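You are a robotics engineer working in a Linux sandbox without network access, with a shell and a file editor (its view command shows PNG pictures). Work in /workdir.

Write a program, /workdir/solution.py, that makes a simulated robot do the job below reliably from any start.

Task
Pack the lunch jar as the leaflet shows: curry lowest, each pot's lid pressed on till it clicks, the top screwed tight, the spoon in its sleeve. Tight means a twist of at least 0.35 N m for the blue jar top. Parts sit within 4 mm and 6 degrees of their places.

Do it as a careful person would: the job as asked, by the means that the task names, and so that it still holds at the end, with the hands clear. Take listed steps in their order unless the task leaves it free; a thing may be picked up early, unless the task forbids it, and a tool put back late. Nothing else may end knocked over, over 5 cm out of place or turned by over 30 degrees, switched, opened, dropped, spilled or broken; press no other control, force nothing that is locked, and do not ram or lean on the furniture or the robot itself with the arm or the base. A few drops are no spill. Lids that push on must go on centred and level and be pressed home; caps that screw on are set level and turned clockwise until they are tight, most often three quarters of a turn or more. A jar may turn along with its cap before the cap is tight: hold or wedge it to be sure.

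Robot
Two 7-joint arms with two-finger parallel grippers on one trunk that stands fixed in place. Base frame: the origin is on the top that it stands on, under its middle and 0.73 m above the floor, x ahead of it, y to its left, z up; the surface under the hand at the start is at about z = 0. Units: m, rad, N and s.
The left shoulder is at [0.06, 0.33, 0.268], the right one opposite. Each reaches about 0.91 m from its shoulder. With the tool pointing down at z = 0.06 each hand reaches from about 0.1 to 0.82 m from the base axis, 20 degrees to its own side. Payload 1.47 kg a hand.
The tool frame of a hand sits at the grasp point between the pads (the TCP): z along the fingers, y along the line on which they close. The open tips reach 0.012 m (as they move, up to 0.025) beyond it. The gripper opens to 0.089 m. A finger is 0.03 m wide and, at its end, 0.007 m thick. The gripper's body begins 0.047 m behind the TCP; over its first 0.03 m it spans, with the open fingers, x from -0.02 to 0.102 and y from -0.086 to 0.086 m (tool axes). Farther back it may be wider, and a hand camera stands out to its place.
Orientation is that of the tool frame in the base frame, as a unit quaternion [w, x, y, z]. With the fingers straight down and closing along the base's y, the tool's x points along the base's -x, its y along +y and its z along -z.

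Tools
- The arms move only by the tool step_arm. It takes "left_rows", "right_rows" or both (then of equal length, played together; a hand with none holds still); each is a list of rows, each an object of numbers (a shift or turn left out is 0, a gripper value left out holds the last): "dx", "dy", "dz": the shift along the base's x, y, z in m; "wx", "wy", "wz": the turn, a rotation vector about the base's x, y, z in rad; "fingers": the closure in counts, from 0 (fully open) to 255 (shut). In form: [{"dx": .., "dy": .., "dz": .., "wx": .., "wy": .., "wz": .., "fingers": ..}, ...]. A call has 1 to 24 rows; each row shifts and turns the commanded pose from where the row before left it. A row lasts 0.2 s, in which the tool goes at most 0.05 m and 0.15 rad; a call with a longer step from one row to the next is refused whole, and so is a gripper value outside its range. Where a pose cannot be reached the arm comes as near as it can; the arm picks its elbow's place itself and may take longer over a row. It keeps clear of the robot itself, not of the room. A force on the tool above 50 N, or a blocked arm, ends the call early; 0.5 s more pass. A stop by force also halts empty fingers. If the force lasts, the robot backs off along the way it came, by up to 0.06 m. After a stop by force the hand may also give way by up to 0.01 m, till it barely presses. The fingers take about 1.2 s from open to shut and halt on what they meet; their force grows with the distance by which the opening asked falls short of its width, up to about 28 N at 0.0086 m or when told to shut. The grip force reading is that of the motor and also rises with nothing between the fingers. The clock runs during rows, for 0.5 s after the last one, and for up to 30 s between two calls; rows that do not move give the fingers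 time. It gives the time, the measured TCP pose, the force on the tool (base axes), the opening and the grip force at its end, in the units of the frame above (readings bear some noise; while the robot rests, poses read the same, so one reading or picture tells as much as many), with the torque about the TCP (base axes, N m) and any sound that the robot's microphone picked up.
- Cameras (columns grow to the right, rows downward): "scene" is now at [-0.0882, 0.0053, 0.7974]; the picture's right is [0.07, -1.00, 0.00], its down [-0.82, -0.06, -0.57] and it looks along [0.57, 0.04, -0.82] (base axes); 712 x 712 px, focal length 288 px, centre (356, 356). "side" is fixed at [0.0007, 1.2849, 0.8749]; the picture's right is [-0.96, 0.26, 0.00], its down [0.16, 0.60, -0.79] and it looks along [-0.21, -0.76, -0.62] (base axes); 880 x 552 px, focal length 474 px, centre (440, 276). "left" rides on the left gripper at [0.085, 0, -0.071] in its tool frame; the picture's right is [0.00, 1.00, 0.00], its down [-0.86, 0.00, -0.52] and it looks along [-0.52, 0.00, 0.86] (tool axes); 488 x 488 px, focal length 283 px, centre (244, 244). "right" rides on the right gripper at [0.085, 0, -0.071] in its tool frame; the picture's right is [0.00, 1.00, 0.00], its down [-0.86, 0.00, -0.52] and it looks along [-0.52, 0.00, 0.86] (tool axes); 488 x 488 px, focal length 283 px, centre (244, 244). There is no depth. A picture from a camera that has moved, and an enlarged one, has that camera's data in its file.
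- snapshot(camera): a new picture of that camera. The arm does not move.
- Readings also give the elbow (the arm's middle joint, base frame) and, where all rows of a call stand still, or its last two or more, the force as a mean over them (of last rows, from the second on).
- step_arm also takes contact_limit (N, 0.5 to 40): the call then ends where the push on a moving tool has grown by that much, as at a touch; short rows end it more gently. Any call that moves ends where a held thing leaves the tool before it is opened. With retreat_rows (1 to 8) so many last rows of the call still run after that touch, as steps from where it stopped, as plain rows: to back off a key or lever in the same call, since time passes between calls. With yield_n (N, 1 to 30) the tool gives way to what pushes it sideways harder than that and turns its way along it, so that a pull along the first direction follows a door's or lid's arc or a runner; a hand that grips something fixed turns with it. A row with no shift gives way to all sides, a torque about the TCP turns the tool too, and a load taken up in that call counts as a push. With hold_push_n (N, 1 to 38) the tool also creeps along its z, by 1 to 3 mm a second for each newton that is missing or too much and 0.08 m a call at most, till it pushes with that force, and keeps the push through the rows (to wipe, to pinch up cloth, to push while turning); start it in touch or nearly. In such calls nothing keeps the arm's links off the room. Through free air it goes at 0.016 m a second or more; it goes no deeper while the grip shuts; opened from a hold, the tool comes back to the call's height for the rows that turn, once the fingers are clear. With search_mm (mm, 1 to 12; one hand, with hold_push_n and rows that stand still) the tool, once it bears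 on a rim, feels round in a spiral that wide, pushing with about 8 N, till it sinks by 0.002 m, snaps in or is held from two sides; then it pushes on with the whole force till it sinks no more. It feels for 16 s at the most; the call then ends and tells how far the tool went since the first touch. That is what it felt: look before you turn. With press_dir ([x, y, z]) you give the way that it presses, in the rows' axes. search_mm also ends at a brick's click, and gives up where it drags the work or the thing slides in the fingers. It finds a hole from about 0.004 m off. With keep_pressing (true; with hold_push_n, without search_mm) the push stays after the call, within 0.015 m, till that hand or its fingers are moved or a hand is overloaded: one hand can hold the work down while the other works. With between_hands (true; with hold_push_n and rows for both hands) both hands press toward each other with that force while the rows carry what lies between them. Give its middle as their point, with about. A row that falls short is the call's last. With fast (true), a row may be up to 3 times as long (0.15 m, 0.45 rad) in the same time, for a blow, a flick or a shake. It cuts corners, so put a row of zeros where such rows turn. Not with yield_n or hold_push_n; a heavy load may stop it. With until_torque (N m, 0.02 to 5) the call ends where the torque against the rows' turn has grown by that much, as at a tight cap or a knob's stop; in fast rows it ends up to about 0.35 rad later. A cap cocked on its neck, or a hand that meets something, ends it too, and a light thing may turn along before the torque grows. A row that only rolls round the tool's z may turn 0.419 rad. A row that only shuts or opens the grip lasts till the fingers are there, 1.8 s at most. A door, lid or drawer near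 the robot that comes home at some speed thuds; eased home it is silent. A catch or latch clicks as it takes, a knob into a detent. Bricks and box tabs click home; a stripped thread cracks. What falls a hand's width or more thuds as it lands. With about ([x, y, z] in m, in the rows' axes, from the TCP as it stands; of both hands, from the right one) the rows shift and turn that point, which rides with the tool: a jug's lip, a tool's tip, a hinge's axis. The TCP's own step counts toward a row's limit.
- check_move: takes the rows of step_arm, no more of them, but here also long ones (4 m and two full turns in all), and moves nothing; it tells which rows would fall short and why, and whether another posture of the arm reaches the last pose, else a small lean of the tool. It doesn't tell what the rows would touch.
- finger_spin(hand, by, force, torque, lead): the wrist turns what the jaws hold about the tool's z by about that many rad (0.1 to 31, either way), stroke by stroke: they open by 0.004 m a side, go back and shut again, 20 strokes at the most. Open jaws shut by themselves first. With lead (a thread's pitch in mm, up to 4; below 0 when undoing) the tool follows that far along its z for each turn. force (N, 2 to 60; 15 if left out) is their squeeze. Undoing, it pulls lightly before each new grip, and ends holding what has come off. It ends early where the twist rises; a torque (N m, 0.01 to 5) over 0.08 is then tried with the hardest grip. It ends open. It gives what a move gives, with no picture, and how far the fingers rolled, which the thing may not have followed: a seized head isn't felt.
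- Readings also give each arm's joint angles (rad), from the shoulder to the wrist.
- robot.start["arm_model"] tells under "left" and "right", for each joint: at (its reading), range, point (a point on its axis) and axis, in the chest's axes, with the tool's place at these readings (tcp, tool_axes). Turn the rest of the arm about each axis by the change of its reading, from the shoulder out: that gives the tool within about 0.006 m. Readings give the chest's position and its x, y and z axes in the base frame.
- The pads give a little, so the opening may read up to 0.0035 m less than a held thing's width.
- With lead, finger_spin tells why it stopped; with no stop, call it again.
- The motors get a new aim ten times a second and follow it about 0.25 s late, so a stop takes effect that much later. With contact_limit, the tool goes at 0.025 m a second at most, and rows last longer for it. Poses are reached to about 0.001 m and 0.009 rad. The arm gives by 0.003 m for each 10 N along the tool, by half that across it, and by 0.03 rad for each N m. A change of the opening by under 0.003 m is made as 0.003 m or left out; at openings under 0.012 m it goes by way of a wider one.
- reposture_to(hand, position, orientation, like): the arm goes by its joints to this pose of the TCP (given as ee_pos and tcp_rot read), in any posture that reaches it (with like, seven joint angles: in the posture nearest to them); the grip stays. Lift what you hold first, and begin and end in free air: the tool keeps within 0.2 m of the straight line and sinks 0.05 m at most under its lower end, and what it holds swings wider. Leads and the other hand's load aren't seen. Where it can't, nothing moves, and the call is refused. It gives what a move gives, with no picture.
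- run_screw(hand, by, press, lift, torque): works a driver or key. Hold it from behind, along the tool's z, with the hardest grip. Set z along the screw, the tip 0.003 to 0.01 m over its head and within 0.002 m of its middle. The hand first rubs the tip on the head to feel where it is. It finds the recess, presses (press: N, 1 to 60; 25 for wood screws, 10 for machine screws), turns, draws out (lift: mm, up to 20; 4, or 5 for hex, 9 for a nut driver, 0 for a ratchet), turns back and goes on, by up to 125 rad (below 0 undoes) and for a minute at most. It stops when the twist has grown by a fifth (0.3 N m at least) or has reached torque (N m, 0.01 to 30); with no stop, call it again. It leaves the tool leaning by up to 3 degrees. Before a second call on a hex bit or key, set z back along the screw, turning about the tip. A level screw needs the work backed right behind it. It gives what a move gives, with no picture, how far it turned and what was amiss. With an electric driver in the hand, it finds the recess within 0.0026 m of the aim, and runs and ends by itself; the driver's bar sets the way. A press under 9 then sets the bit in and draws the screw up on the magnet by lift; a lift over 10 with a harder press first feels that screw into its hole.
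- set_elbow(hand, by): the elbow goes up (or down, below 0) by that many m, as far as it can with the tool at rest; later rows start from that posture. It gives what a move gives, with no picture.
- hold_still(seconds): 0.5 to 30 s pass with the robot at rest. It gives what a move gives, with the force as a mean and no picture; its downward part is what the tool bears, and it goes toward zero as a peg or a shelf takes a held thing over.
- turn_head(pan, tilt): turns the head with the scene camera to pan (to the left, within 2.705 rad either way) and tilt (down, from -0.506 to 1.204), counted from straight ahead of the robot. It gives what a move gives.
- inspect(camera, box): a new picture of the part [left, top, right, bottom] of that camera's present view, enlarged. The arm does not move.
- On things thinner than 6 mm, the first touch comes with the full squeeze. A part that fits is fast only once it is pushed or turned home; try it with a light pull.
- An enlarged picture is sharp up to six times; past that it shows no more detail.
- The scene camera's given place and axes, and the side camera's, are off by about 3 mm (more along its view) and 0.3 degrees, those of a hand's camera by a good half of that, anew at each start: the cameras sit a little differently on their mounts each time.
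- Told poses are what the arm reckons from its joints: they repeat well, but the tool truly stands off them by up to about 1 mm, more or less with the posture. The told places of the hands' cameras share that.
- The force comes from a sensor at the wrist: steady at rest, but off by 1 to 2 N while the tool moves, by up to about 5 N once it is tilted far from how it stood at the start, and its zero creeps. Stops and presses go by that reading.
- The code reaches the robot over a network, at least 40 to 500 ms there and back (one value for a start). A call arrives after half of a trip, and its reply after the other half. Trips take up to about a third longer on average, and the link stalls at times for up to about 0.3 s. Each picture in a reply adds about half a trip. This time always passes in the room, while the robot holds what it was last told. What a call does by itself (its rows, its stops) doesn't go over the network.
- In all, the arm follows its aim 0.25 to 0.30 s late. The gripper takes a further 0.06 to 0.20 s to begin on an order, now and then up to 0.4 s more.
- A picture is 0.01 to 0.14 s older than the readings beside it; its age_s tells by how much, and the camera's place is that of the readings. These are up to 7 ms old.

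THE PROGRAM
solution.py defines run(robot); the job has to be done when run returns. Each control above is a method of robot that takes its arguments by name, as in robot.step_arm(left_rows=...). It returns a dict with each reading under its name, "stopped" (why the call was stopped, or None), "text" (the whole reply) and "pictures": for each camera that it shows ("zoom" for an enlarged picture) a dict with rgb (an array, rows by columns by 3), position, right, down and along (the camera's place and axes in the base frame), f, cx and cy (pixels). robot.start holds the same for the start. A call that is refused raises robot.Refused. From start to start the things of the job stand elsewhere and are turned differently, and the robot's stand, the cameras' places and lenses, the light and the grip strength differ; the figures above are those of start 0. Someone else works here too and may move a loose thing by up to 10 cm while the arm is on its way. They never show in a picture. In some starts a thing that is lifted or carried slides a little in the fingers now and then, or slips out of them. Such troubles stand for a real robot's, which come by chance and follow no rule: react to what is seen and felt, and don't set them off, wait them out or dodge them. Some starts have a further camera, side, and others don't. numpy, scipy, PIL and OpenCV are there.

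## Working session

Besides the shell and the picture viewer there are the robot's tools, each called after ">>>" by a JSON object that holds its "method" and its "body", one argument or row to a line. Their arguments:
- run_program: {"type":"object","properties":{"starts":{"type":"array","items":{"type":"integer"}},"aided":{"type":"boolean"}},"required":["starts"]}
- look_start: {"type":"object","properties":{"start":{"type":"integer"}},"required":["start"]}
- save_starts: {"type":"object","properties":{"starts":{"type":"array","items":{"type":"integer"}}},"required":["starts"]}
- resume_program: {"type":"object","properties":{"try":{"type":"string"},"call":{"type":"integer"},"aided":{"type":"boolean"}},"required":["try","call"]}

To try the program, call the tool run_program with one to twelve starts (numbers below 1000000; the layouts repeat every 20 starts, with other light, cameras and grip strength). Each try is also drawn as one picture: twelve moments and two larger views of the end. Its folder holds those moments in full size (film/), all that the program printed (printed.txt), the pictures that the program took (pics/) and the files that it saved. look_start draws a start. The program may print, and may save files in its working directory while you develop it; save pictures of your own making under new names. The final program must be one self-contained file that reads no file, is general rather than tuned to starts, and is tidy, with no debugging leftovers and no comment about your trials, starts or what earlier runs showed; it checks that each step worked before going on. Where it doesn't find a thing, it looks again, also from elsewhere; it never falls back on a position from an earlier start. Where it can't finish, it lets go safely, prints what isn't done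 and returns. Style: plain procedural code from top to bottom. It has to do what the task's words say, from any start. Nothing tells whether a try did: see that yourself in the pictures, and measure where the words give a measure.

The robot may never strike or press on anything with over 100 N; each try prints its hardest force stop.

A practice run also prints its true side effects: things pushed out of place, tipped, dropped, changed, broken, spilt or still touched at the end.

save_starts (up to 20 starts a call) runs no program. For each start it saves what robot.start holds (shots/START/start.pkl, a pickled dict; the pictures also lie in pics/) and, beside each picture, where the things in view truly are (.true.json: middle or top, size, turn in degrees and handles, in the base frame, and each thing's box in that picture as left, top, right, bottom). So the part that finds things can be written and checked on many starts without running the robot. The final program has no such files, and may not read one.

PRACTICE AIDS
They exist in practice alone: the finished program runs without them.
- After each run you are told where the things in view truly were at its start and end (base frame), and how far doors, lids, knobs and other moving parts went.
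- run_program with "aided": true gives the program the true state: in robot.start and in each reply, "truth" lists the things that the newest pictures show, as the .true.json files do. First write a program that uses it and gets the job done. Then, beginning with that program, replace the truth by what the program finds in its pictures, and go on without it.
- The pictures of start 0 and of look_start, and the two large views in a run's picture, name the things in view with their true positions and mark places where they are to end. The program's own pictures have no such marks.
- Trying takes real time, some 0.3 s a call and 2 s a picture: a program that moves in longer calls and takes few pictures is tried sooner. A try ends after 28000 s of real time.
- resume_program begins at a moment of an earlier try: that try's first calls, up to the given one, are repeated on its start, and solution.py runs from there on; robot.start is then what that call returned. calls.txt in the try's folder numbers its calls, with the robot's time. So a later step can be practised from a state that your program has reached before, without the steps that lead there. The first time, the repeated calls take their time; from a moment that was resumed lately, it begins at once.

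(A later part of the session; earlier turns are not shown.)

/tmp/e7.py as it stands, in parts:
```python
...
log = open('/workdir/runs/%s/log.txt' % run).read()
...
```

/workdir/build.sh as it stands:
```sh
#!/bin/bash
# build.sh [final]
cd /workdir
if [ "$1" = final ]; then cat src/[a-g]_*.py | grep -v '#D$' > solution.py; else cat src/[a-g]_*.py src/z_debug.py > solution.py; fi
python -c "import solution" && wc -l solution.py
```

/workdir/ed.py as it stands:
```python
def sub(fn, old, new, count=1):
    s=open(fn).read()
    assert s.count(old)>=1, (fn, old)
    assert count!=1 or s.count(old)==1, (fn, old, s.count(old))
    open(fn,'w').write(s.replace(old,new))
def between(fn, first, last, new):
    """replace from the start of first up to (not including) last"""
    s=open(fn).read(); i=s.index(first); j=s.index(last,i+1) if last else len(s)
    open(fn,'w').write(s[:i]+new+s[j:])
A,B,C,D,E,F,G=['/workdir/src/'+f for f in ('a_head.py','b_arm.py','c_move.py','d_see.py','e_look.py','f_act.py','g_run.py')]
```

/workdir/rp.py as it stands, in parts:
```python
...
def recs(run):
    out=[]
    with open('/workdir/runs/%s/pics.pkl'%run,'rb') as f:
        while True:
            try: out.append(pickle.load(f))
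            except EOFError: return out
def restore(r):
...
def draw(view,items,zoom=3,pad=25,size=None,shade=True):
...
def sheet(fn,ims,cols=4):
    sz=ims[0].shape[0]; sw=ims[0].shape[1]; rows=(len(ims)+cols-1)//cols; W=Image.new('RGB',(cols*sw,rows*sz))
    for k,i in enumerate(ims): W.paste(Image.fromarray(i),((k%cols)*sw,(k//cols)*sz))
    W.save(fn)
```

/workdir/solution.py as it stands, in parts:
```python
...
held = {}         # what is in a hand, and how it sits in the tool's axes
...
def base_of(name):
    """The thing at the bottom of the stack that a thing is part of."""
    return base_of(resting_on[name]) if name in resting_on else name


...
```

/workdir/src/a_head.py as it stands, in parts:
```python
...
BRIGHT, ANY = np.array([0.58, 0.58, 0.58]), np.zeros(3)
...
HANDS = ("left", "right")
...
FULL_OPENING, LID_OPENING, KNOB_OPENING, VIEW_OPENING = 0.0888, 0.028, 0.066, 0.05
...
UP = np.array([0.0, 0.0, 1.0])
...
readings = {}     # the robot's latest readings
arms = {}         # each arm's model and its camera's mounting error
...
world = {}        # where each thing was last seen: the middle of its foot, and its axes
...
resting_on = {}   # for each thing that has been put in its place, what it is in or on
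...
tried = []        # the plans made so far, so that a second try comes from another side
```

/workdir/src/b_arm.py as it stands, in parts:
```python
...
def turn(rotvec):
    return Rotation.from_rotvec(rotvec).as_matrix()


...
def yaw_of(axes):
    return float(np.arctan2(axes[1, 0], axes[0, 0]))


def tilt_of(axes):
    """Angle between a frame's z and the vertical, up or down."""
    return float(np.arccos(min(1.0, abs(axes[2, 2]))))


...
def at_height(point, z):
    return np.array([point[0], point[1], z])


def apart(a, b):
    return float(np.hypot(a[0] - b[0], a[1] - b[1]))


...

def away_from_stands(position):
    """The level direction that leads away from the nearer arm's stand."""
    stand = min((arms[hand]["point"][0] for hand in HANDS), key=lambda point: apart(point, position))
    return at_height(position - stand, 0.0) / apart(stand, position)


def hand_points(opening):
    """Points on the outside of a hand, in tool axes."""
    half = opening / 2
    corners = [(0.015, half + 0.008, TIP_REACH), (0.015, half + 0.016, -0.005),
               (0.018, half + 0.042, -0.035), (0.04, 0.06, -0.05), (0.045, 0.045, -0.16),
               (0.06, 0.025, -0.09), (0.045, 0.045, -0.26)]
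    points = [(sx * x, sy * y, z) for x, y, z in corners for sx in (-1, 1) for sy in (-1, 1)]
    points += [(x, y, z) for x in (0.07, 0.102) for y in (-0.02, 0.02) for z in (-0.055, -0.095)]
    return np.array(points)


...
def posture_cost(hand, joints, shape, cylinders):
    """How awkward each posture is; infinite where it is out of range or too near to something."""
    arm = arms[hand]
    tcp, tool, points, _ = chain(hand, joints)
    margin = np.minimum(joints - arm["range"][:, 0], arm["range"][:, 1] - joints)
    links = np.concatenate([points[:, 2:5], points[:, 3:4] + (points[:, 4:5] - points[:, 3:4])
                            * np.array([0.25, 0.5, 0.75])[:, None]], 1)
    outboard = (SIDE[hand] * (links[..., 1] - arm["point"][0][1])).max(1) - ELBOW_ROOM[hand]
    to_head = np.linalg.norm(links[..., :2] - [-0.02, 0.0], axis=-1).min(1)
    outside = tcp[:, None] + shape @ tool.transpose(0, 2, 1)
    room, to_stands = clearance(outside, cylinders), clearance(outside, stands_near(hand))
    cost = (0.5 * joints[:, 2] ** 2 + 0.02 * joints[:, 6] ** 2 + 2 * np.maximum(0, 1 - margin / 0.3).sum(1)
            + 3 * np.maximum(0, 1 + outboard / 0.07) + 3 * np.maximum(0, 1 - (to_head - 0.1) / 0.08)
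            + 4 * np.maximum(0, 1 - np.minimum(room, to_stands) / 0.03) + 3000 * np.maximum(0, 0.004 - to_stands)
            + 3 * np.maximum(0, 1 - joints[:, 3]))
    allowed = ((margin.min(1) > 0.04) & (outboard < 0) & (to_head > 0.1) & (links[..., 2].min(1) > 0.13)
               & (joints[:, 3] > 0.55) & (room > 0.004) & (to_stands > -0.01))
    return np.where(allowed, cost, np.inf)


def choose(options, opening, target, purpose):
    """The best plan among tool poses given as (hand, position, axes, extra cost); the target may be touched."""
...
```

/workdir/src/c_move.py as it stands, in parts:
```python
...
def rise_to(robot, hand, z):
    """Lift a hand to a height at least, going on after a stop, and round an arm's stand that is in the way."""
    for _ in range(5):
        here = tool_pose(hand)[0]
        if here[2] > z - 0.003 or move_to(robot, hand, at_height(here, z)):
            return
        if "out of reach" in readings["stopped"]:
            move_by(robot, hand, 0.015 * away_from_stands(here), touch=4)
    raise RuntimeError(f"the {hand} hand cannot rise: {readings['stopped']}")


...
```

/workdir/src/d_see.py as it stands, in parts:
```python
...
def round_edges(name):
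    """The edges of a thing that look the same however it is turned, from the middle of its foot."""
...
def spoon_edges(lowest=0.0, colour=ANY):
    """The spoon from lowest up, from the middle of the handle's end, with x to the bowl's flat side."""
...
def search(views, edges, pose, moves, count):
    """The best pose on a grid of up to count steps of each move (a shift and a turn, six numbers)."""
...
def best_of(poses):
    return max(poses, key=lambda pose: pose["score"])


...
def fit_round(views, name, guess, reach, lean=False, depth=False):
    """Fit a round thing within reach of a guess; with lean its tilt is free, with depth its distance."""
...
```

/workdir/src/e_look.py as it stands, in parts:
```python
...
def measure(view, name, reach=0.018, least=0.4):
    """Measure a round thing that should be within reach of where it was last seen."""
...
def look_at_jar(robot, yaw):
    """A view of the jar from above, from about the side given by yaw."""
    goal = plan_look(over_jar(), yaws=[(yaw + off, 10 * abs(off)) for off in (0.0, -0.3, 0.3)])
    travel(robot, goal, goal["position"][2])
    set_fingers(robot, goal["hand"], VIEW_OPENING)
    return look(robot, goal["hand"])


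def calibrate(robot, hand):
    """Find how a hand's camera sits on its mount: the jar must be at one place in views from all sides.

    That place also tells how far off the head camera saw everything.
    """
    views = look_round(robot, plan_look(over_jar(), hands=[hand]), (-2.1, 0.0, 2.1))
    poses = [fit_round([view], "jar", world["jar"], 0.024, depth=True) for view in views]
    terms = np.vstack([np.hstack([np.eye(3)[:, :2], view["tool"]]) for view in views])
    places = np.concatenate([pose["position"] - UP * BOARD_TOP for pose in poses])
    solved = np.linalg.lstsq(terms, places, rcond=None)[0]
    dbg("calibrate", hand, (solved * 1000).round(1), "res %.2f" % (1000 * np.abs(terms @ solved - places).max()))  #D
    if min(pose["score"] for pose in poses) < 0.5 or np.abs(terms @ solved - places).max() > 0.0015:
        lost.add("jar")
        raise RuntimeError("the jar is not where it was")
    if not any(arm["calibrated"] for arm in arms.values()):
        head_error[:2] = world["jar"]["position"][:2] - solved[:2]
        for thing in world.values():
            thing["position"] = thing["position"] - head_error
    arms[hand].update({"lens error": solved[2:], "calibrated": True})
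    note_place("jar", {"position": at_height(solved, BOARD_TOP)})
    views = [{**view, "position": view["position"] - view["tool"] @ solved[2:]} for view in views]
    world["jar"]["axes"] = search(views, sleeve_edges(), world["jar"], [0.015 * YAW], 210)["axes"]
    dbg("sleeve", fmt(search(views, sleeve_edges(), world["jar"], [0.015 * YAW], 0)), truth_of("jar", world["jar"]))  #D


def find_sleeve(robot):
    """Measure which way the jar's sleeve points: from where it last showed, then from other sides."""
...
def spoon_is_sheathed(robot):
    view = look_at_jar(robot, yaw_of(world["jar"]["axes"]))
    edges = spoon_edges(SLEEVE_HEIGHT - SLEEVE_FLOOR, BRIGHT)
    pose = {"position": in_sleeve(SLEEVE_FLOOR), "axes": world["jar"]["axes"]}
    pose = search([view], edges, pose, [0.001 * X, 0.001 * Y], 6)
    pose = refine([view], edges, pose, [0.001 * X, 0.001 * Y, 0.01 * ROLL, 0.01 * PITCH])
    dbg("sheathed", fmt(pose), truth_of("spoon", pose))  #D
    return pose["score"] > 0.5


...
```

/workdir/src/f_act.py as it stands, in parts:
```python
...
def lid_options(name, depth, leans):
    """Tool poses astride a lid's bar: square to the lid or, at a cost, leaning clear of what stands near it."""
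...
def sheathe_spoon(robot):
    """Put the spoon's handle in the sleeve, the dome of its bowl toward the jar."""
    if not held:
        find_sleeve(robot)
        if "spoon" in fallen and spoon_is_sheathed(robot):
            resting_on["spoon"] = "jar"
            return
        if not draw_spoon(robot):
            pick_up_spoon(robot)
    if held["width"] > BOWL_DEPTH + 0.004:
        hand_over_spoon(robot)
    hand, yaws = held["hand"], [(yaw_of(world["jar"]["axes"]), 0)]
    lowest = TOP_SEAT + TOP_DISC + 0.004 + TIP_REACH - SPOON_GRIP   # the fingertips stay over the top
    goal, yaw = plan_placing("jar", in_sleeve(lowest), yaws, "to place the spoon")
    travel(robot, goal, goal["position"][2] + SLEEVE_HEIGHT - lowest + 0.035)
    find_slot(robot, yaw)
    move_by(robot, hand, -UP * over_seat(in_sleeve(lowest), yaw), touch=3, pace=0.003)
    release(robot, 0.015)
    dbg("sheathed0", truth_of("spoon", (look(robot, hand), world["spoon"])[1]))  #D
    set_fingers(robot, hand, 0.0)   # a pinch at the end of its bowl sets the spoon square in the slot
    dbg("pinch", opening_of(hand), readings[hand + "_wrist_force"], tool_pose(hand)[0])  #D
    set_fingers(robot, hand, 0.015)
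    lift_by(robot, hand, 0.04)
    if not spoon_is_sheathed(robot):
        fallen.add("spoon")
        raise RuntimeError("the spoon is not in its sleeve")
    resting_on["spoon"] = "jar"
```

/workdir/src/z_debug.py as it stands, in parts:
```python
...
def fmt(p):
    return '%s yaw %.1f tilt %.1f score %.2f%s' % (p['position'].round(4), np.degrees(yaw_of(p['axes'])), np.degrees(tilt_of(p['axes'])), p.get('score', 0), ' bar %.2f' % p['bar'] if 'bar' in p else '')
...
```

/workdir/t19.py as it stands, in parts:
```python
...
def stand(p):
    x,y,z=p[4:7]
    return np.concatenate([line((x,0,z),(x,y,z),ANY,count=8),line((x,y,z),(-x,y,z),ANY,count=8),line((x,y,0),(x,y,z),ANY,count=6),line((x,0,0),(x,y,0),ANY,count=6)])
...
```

```bash
cd /workdir && cat > t_cal.py <<'EOF'
import rp
from rp import *
R=[r for r in recs('045_start172') if r['n']<=12 and r['camera']=='right']
ims=[]
for r in R:
    v=restore(r)
    p=fit_round([v],'jar',world['jar'],0.024,depth=True)
    print(r['n'],fmt(p))
    ims.append(draw(v,[(round_edges('jar'),p)],size=480))
    sight=world['jar']['position']-v['position']; sight/=np.linalg.norm(sight)
    for d in (-0.006,-0.003,0,0.003,0.006):
        q=fit_round([v],'jar',{**world['jar'],'position':world['jar']['position']+sight*d},0.024,depth=True)
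        print('   ',d,fmt(q))
sheet('o.png',ims,3)
EOF
python t_cal.py
```

```text
8 [ 0.3645 -0.0092  0.0145] yaw 0.0 tilt 0.0 score 0.46
    -0.006 [ 0.3645 -0.0092  0.0145] yaw 0.0 tilt 0.0 score 0.46
    -0.003 [ 0.3645 -0.0092  0.0145] yaw 0.0 tilt 0.0 score 0.46
    0 [ 0.3645 -0.0092  0.0145] yaw 0.0 tilt 0.0 score 0.46
    0.003 [ 0.3715 -0.0112  0.0065] yaw 0.0 tilt 0.0 score 0.84
    0.006 [ 0.3715 -0.0112  0.0065] yaw 0.0 tilt 0.0 score 0.84
10 [ 0.3704 -0.0125  0.007 ] yaw 0.0 tilt 0.0 score 0.88
    -0.006 [ 0.376  -0.0066  0.0165] yaw 0.0 tilt 0.0 score 0.41
    -0.003 [ 0.3704 -0.0125  0.007 ] yaw 0.0 tilt 0.0 score 0.88
    0 [ 0.3704 -0.0125  0.007 ] yaw 0.0 tilt 0.0 score 0.88
    0.003 [ 0.3704 -0.0125  0.007 ] yaw 0.0 tilt 0.0 score 0.88
    0.006 [ 0.3704 -0.0125  0.007 ] yaw 0.0 tilt 0.0 score 0.88
12 [ 0.3699 -0.0105  0.0072] yaw 0.0 tilt 0.0 score 0.86
    -0.006 [ 0.3719 -0.018   0.0168] yaw 0.0 tilt 0.0 score 0.42
    -0.003 [ 0.3699 -0.0105  0.0072] yaw 0.0 tilt 0.0 score 0.86
    0 [ 0.3699 -0.0105  0.0072] yaw 0.0 tilt 0.0 score 0.86
    0.003 [ 0.3699 -0.0105  0.0072] yaw 0.0 tilt 0.0 score 0.86
    0.006 [ 0.3699 -0.0105  0.0072] yaw 0.0 tilt 0.0 score 0.86
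```

View /workdir/o.png

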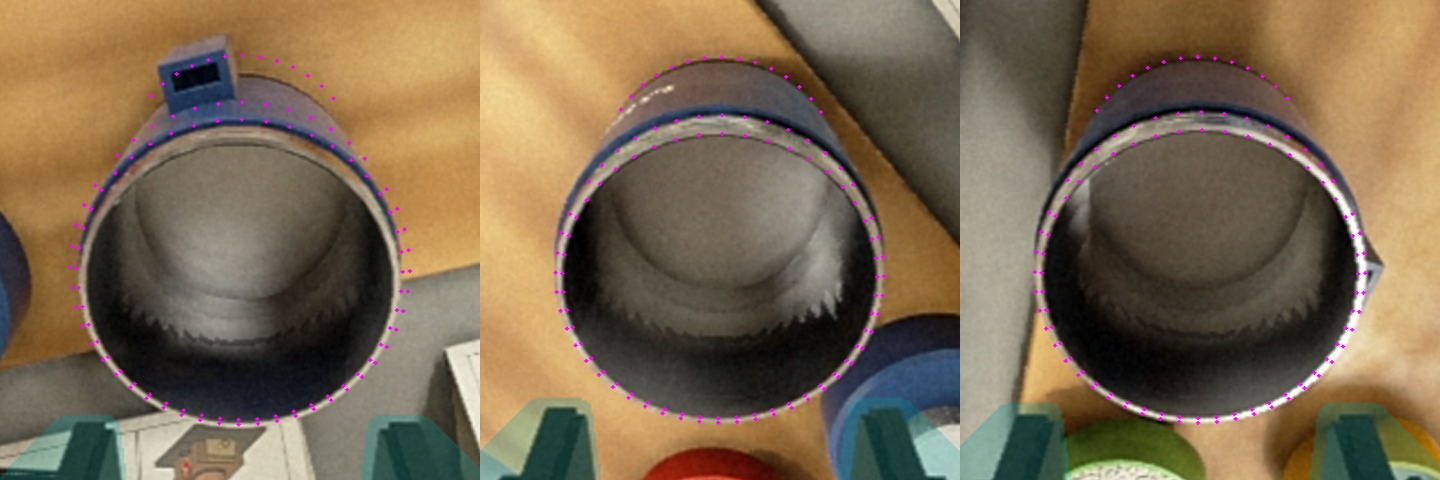

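```bash
cd /workdir && cat > t_str.py <<'EOF'
import rp
from rp import *
rp.dbg=lambda *a:None
R=[r for r in recs('045_start169') if r['n']<=50]
restore(R[-1])
print(arms['left']['range'])
def best(hand):
    tried.clear()
    try:
        g=choose([o for o in lid_options('yellow lid',0.009,(0.09,0.18,0.27,0.36,0.45)) if o[0]==hand],LID_OPENING,'yellow lid','x')
        return '%5.1f j4 %.2f t%2.0f'%(g['cost'],g['joints'][3],np.degrees(tilt_of(g['axes'])))
    except RuntimeError: return '      none       '
print(world['yellow lid']['position'], world['board']['position'])
for yaw in (-45,0,45,90):
  for p in ((.193,.403),(.18,.403),(.19,.37),(.19,.33),(.21,.33),(.18,.30),(.19,.43)):
    world['yellow lid']['position']=np.array([*p,.012]); world['yellow lid']['axes']=turn(UP*np.radians(yaw))
    print(yaw,p,best('left'),'|',best('right'))
EOF
python t_str.py; cat runs/0[34]*/log.txt | grep " plan " | python -c "
import sys,re
import numpy as np
v=[]
for l in sys.stdin:
    m=re.search(r'\[(.*?)\]',l); j=np.array(m[1].split(),float); v.append((j[3],l.strip()))
v.sort(key=lambda x:x[0])
for a in v[:16]: print(a[1][:140])
"; grep -h UNLIKE runs/04*/log.txt | python -c "
import sys,re
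import numpy as np
v=[]
for l in sys.stdin:
    a,b=[np.array(x.split(),float) for x in re.findall(r'\[(.*?)\]',l)]; v.append((np.abs(a-b).max(),l.strip()))
v.sort(key=lambda x:-x[0])
for a in v[:6]: print(round(a[0],2),a[1][:160])
"
```

```text
[[-3.0543  3.0543]
 [-2.0246  2.0595]
 [-3.0543  3.0543]
 [-0.0524  3.1591]
 [-3.0543  3.0543]
 [-1.6581  3.1067]
 [-3.0543  3.0543]]
[0.1932 0.4031 0.0122] [0.2976 0.1011 0.    ]
-45 (0.193, 0.403)  11.3 j4 3.10 t10 |  13.1 j4 0.65 t10
-45 (0.18, 0.403)  12.8 j4 3.10 t10 |  19.5 j4 1.12 t26
-45 (0.19, 0.37)  16.1 j4 3.08 t26 |  18.2 j4 1.33 t26
-45 (0.19, 0.33)  14.1 j4 3.11 t21 |  19.6 j4 1.05 t15
-45 (0.21, 0.33)  10.4 j4 3.09 t10 |   9.3 j4 1.27 t 5
-45 (0.18, 0.3)  12.6 j4 3.11 t15 |  26.3 j4 1.18 t26
-45 (0.19, 0.43)   7.0 j4 3.10 t 5 |  15.6 j4 0.61 t21
0 (0.193, 0.403)   7.7 j4 3.10 t10 |  13.9 j4 0.57 t 5
0 (0.18, 0.403)   9.6 j4 3.11 t10 |  18.5 j4 0.71 t10
0 (0.19, 0.37)   9.8 j4 3.11 t15 |  11.9 j4 0.69 t 5
0 (0.19, 0.33)  10.5 j4 3.11 t15 |  10.6 j4 1.11 t10
0 (0.21, 0.33)   8.3 j4 3.10 t10 |   6.4 j4 1.16 t 0
0 (0.18, 0.3)  12.3 j4 3.11 t15 |  12.9 j4 1.31 t15
0 (0.19, 0.43)   6.1 j4 3.12 t 5 |  19.3 j4 0.90 t15
45 (0.193, 0.403)   7.4 j4 3.10 t10 |  14.4 j4 0.57 t 5
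45 (0.18, 0.403)   9.0 j4 3.10 t10 |  17.4 j4 0.71 t10
45 (0.19, 0.37)  10.4 j4 3.12 t15 |  13.9 j4 0.69 t 5
45 (0.19, 0.33)  14.0 j4 3.12 t21 |  19.7 j4 1.05 t15
45 (0.21, 0.33)   9.9 j4 3.11 t10 |   9.3 j4 0.97 t 5
45 (0.18, 0.3)  23.6 j4 3.10 t21 |  26.7 j4 1.18 t26
45 (0.19, 0.43)   5.5 j4 3.10 t 5 |  20.2 j4 0.61 t21
90 (0.193, 0.403)  12.1 j4 3.09 t15 |  17.2 j4 0.65 t10
90 (0.18, 0.403)  14.6 j4 3.01 t21 |  28.3 j4 1.12 t26
90 (0.19, 0.37)  13.8 j4 3.11 t10 |  16.5 j4 0.55 t10
90 (0.19, 0.33)  15.5 j4 3.11 t15 |  14.3 j4 1.11 t10
90 (0.21, 0.33)  10.4 j4 3.10 t10 |   6.4 j4 1.16 t 0
90 (0.18, 0.3)  17.3 j4 3.11 t15 |  17.8 j4 1.31 t15
90 (0.19, 0.43)   8.3 j4 3.12 t10 |  17.7 j4 0.90 t15
151 295s plan to lift the red lid left 6.7 [ 1.16  1.24  0.4   0.66 -0.39  1.28  2.73] tilt 0
46 94s plan to lift the yellow lid right 12.6 [ 1.14  1.29  0.6   0.66 -0.45  1.18  2.26] tilt 10
133 264s plan to lift the red lid left 4.6 [ 1.16  1.24  0.4   0.67 -0.39  1.28 -0.42] tilt 0
141 237s plan to lift the red lid left 4.6 [ 1.16  1.24  0.4   0.67 -0.39  1.28 -0.45] tilt 0
160 266s plan to lift the red lid left 6.7 [ 1.16  1.24  0.4   0.67 -0.39  1.28  2.69] tilt 0
474 764s plan to look for the spoon left 2.1 [ 0.99  0.75  0.    0.99 -0.    1.41 -0.58] tilt 0
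503 808s plan to look for the spoon left 3.3 [ 0.99  0.75  0.    0.99 -0.    1.41 -0.06] tilt 0
588 937s plan to look for the spoon left 5.2 [ 0.99  0.75  0.    0.99 -0.    1.41 -1.11] tilt 0
650 1027s plan to look for the spoon left 6.7 [ 0.99  0.75  0.    0.99 -0.    1.41  0.46] tilt 0
241 386s plan None right 2.3 [1.23 0.52 0.   1.04 0.   1.58 1.23] tilt 0
88 139s plan to lift the green lid right 2.7 [ 1.04  1.01  0.    1.05 -0.    1.08 -1.89] tilt 0
77 150s plan to lift the green lid right 2.8 [ 1.04  1.    0.    1.06 -0.    1.08 -1.9 ] tilt 0
158 381s plan to lift the yellow pot left 2.8 [ 1.22  0.99  0.    1.08 -0.25  1.97  2.61] tilt 54
398 766s plan to look for the spoon right 1.3 [0.8  0.68 0.   1.1  0.   1.36 1.85] tilt 0
446 834s plan to look for the spoon right 2.8 [0.8  0.68 0.   1.1  0.   1.36 1.33] tilt 0
21 34s plan to lift the yellow lid right 8.4 [ 1.2   0.94  0.2   1.16 -0.13  1.13  0.55] tilt 5
3.0 48 131s UNLIKE right [ 1.27  1.17  0.25  0.54 -0.08  1.34  2.17] [-1.73 -1.57  0.47  0.38  2.81  1.83  2.08]
0.35 93 198s UNLIKE left [ 0.45 -0.07 -0.07  2.45  0.    0.76 -1.71] [ 0.63 -0.17 -0.36  2.47 -0.08  0.84 -2.06]
0.25 47 94s UNLIKE right [ 0.8  -0.06  0.    2.14 -0.    1.06  2.1 ] [ 0.55 -0.06  0.24  2.15  0.02  1.05  2.09]
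0.24 9 23s UNLIKE right [ 1.12  0.04  0.    2.03  0.    1.07 -2.1 ] [ 0.88  0.04  0.24  2.03 -0.01  1.08 -2.09]
0.24 11 27s UNLIKE right [1.12 0.04 0.   2.03 0.   1.07 0.  ] [ 0.89  0.04  0.24  2.04 -0.01  1.07  0.  ]
0.24 71 141s UNLIKE right [ 0.8  -0.06  0.    2.14 -0.    1.06  2.1 ] [ 0.56 -0.06  0.23  2.15  0.02  1.05  2.08]
```

```bash
cd /workdir && python - <<'EOF'
from ed import *
sub(E,'''    poses = [fit_round([view], "jar", world["jar"], 0.024, depth=True) for view in views]
''','''    guesses = [{**world["jar"], "position": world["jar"]["position"] + UP * z} for z in 0.004 * np.arange(-3, 4)]
    poses = [best_of(fit_round([view], "jar", guess, 0.024, depth=True) for guess in guesses) for view in views]
''')
between(B,'def away_from_stands','def hand_points','''def way_to_room(hand, position):
    """The level direction that draws a stretched arm in, and leads a bent one away from the nearer stand."""
    if abs(readings[hand + "_joint angles"][3]) < 0.7:
        way = arms[hand]["point"][0] - position
    else:
        way = min((position - arms[each]["point"][0] for each in HANDS), key=np.linalg.norm)
    return at_height(way, 0.0) / apart(way, ANY)


''')
sub(C,'0.015 * away_from_stands(here)','0.015 * way_to_room(hand, here)')
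sub(C,'going on after a stop, and round an arm\'s stand that is in the way.','going on after a stop, and aside where the arm cannot go straight up.')
sub(B,'+ 3 * np.maximum(0, 1 - joints[:, 3]))','+ 12 * np.maximum(0, 1 - joints[:, 3]))')
sub(F,'''        find_sleeve(robot)
        if "spoon" in fallen and spoon_is_sheathed(robot):
            resting_on["spoon"] = "jar"
            return
''','''        if "spoon" in fallen and spoon_is_sheathed(robot):
            resting_on["spoon"] = "jar"
            return
        find_sleeve(robot)
''')
sub(E,'''    view = look_at_jar(robot, yaw_of(world["jar"]["axes"]))
    edges = spoon_edges(SLEEVE''','''    view = look_at_jar(robot, yaw_of(world["jar"]["axes"]))
    measure(view, "top")
    edges = spoon_edges(SLEEVE''')
EOF
./build.sh; grep -l "plan to lift the red lid left .* 0.6[67]" runs/0[34]*/log.txt
cat > t_str2.py <<'EOF'
import rp,glob
from rp import *
rp.dbg=lambda *a:None
def best(hand,name):
    tried.clear()
    try:
        g=choose([o for o in lid_options(name,0.009,(0.09,0.18,0.27,0.36,0.45)) if o[0]==hand],LID_OPENING,name,'x')
        return '%5.1f j4 %.2f t%2.0f'%(g['cost'],g['joints'][3],np.degrees(tilt_of(g['axes'])))
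    except RuntimeError: return '      none       '
import re
for f in sorted(glob.glob('runs/0[34]*/log.txt')):
    m=re.search(r'(\d+) \d+s plan to lift the red lid left .* 0.6[67]',open(f).read())
    if m:
        R=[r for r in recs(f.split('/')[1]) if r['n']<=int(m[1])]
        restore(R[-1]); print(f,world['red lid']['position'],best('left','red lid'),'|',best('right','red lid'))
EOF
python t_str2.py
```

```text
1525 solution.py
runs/034_start116/log.txt
runs/039_start155/log.txt
runs/039_start156/log.txt
runs/045_start175/log.txt
runs/045_start176/log.txt
runs/034_start116/log.txt [ 0.235  -0.2419  0.012 ]   2.4 j4 1.67 t 0 |   3.0 j4 3.11 t 0
runs/039_start155/log.txt [ 0.2524 -0.3622  0.012 ]   5.9 j4 0.98 t 5 |   5.8 j4 3.11 t 0
runs/039_start156/log.txt [ 0.2354 -0.2411  0.012 ]   2.4 j4 1.68 t 0 |   3.0 j4 3.11 t 0
runs/045_start175/log.txt [ 0.2513 -0.3619  0.012 ]   5.9 j4 0.98 t 5 |   5.7 j4 3.12 t 0
runs/045_start176/log.txt [ 0.2326 -0.2394  0.012 ]   2.4 j4 1.69 t 0 |   3.1 j4 3.11 t 0
```

```bash
cd /workdir && cat > tail_trouble.py <<'EOF'


TROUBLES = 16
DUE = {"green lid": 2, "yellow pot": 2, "top": 2, "spoon": 2}
_lower, _slot = lower_load, find_slot
def fuss():
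    name = base_of(held["name"])
    if DUE.get(name):
        DUE[name] -= 1
        raise RuntimeError("TEST " + name)
def lower_load(robot, *a):
    fuss(); return _lower(robot, *a)
def find_slot(robot, *a):
    fuss(); return _slot(robot, *a)
EOF
./build.sh && cat tail_trouble.py >> solution.py
```

```text
1525 solution.py
```

>>> {"method": "run_program", "body": {
  "starts": [195,196,189],
  "aided": true
}}

```text
start 195: the program ran to its end; ended at 693 s after 404 calls; force stops 0; side effects: none; picture: runs/046_start195/film.png
truly, at the start (base frame, m): lunch jar middle [0.314, -0.05, 0.064], turned -88.0 degrees; yellow curry pot middle [0.281, 0.081, 0.032], turned -88.0 degrees; green rice pot middle [0.446, 0.035, 0.03], turned 13.0 degrees; red relish pot middle [0.288, -0.189, 0.025], turned -88.0 degrees; lunch spoon middle [0.421, -0.305, 0.076], turned -88.0 degrees; yellow pot lid middle [0.205, 0.191, 0.017], turned 81.0 degrees; green pot lid middle [0.349, 0.255, 0.019], turned -174.0 degrees; red pot lid middle [0.253, -0.362, 0.019], turned -106.0 degrees; blue jar top middle [0.453, -0.124, 0.039], turned -168.0 degrees; beech board middle [0.349, -0.042, 0.021], turned -88.0 degrees; lunch jar leaflet middle [0.63, 0.182, 0.133], turned -89.0 degrees; hand mill leaflet middle [0.627, -0.27, 0.133], turned -90.0 degrees
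truly, at the end (base frame, m): lunch jar middle [0.315, -0.052, 0.064], turned -89.0 degrees; yellow curry pot middle [0.315, -0.045, 0.04], turned -88.0 degrees; green rice pot middle [0.316, -0.045, 0.082], turned 9.0 degrees; red relish pot middle [0.315, -0.045, 0.117], turned -88.0 degrees; lunch spoon middle [0.316, -0.103, 0.088], turned -89.0 degrees; yellow pot lid middle [0.315, -0.045, 0.057], turned 91.0 degrees; green pot lid middle [0.316, -0.045, 0.097], turned -89.0 degrees; red pot lid middle [0.315, -0.045, 0.127], turned -89.0 degrees; blue jar top middle [0.315, -0.045, 0.131], turned -164.0 degrees
Trouble: TEST yellow pot
Trouble: TEST yellow pot
Trouble: TEST green lid
Trouble: TEST green lid
Trouble: TEST top
Trouble: TEST top
Trouble: TEST spoon
Trouble: TEST spoon

start 196: the program ran to its end; ended at 858 s after 429 calls; force stops 0; side effects: none; picture: runs/046_start196/film.png
truly, at the start (base frame, m): lunch jar middle [0.315, 0.043, 0.064], turned -90.0 degrees; yellow curry pot middle [0.285, 0.175, 0.032], turned -90.0 degrees; green rice pot middle [0.457, 0.092, 0.03], turned 160.0 degrees; red relish pot middle [0.285, -0.095, 0.025], turned -90.0 degrees; lunch spoon middle [0.415, -0.214, 0.076], turned -90.0 degrees; yellow pot lid middle [0.281, 0.357, 0.019], turned -150.0 degrees; green pot lid middle [0.439, 0.292, 0.019], turned 147.0 degrees; red pot lid middle [0.236, -0.24, 0.019], turned -91.0 degrees; blue jar top middle [0.428, -0.097, 0.039], turned 4.0 degrees; hand mill leaflet middle [0.627, -0.17, 0.133], turned -90.0 degrees; lunch jar leaflet middle [0.627, 0.27, 0.133], turned -90.0 degrees; beech board middle [0.35, 0.05, 0.021], turned -90.0 degrees
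truly, at the end (base frame, m): lunch jar middle [0.316, 0.043, 0.064], turned -86.0 degrees; yellow curry pot middle [0.316, 0.05, 0.04], turned -87.0 degrees; green rice pot middle [0.315, 0.05, 0.082], turned 163.0 degrees; red relish pot middle [0.317, 0.05, 0.117], turned -86.0 degrees; lunch spoon middle [0.32, -0.008, 0.088], turned -86.0 degrees; yellow pot lid middle [0.316, 0.05, 0.057], turned -87.0 degrees; green pot lid middle [0.315, 0.05, 0.097], turned 94.0 degrees; red pot lid middle [0.317, 0.05, 0.127], turned -86.0 degrees; blue jar top middle [0.316, 0.05, 0.131], turned 13.0 degrees
Trouble: TEST yellow pot
Trouble: TEST yellow pot
Trouble: the yellow lid slipped from the fingers
Trouble: TEST green lid
Trouble: TEST green lid
Trouble: the green lid slipped from the fingers
Trouble: TEST top
Trouble: TEST top
Trouble: TEST spoon
Trouble: TEST spoon

start 189: the program ran to its end; ended at 749 s after 408 calls; force stops 0; side effects: none; picture: runs/046_start189/film.png
truly, at the start (base frame, m): lunch jar middle [0.265, 0.093, 0.064], turned -90.0 degrees; yellow curry pot middle [0.235, 0.225, 0.032], turned -90.0 degrees; green rice pot middle [0.4, 0.202, 0.03], turned -145.0 degrees; red relish pot middle [0.235, -0.045, 0.025], turned -90.0 degrees; lunch spoon middle [0.365, -0.164, 0.076], turned -90.0 degrees; yellow pot lid middle [0.201, 0.408, 0.019], turned -54.0 degrees; green pot lid middle [0.341, 0.417, 0.019], turned -61.0 degrees; red pot lid middle [0.272, -0.182, 0.019], turned -69.0 degrees; blue jar top middle [0.365, -0.045, 0.039], turned -90.0 degrees; hand mill leaflet middle [0.577, -0.12, 0.133], turned -90.0 degrees; lunch jar leaflet middle [0.577, 0.32, 0.133], turned -90.0 degrees; beech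 board middle [0.3, 0.1, 0.021], turned -90.0 degrees
truly, at the end (base frame, m): lunch jar middle [0.265, 0.093, 0.064], turned -91.0 degrees; yellow curry pot middle [0.265, 0.1, 0.04], turned -92.0 degrees; green rice pot middle [0.265, 0.1, 0.082], turned -148.0 degrees; red relish pot middle [0.266, 0.1, 0.117], turned -123.0 degrees; lunch spoon middle [0.265, 0.039, 0.088], turned -91.0 degrees; yellow pot lid middle [0.265, 0.1, 0.057], turned -92.0 degrees; green pot lid middle [0.265, 0.1, 0.097], turned -92.0 degrees; red pot lid middle [0.266, 0.1, 0.127], turned -93.0 degrees; blue jar top middle [0.265, 0.1, 0.131], turned -85.0 degrees
Trouble: TEST yellow pot
Trouble: TEST yellow pot
Trouble: TEST green lid
Trouble: TEST green lid
Trouble: TEST top
Trouble: TEST top
Trouble: TEST spoon
Trouble: TEST spoon
```

```bash
cd /workdir && ./build.sh final && awk 'length>120' solution.py | wc -l && python - <<'EOF'
import ast,re
src=open('solution.py').read()
t=ast.parse(src)
names=set()
for n in t.body:
    if isinstance(n,ast.FunctionDef): names.add(n.name)
    elif isinstance(n,ast.Assign):
        for x in ast.walk(n.targets[0]):
            if isinstance(x,ast.Name): names.add(x.id)
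uses={}
for n in ast.walk(t):
    if isinstance(n,ast.Name) and isinstance(n.ctx,ast.Load): uses[n.id]=uses.get(n.id,0)+1
print('unused',[n for n in names if n not in uses])
for f in t.body:
    if isinstance(f,ast.FunctionDef):
        st={x.id for x in ast.walk(f) if isinstance(x,ast.Name) and isinstance(x.ctx,ast.Store)}|{a.arg for a in f.args.args}
        ld={x.id for x in ast.walk(f) if isinstance(x,ast.Name) and isinstance(x.ctx,ast.Load)}
        if st-ld-{'_'}: print(f.name,st-ld)
import builtins
allst={x.id for x in ast.walk(t) if isinstance(x,ast.Name) and isinstance(x.ctx,ast.Store)}|{a.arg for x in ast.walk(t) if isinstance(x,ast.arguments) for a in x.args+([x.kwarg] if x.kwarg else [])}
print('undefined',[u for u in uses if u not in names|allst and not hasattr(builtins,u)])
EOF
./build.sh
```

```text
1459 solution.py
0
unused ['run']
undefined ['np', 'cv2', 'Rotation', 'refusal', 'trouble']
1525 solution.py
```

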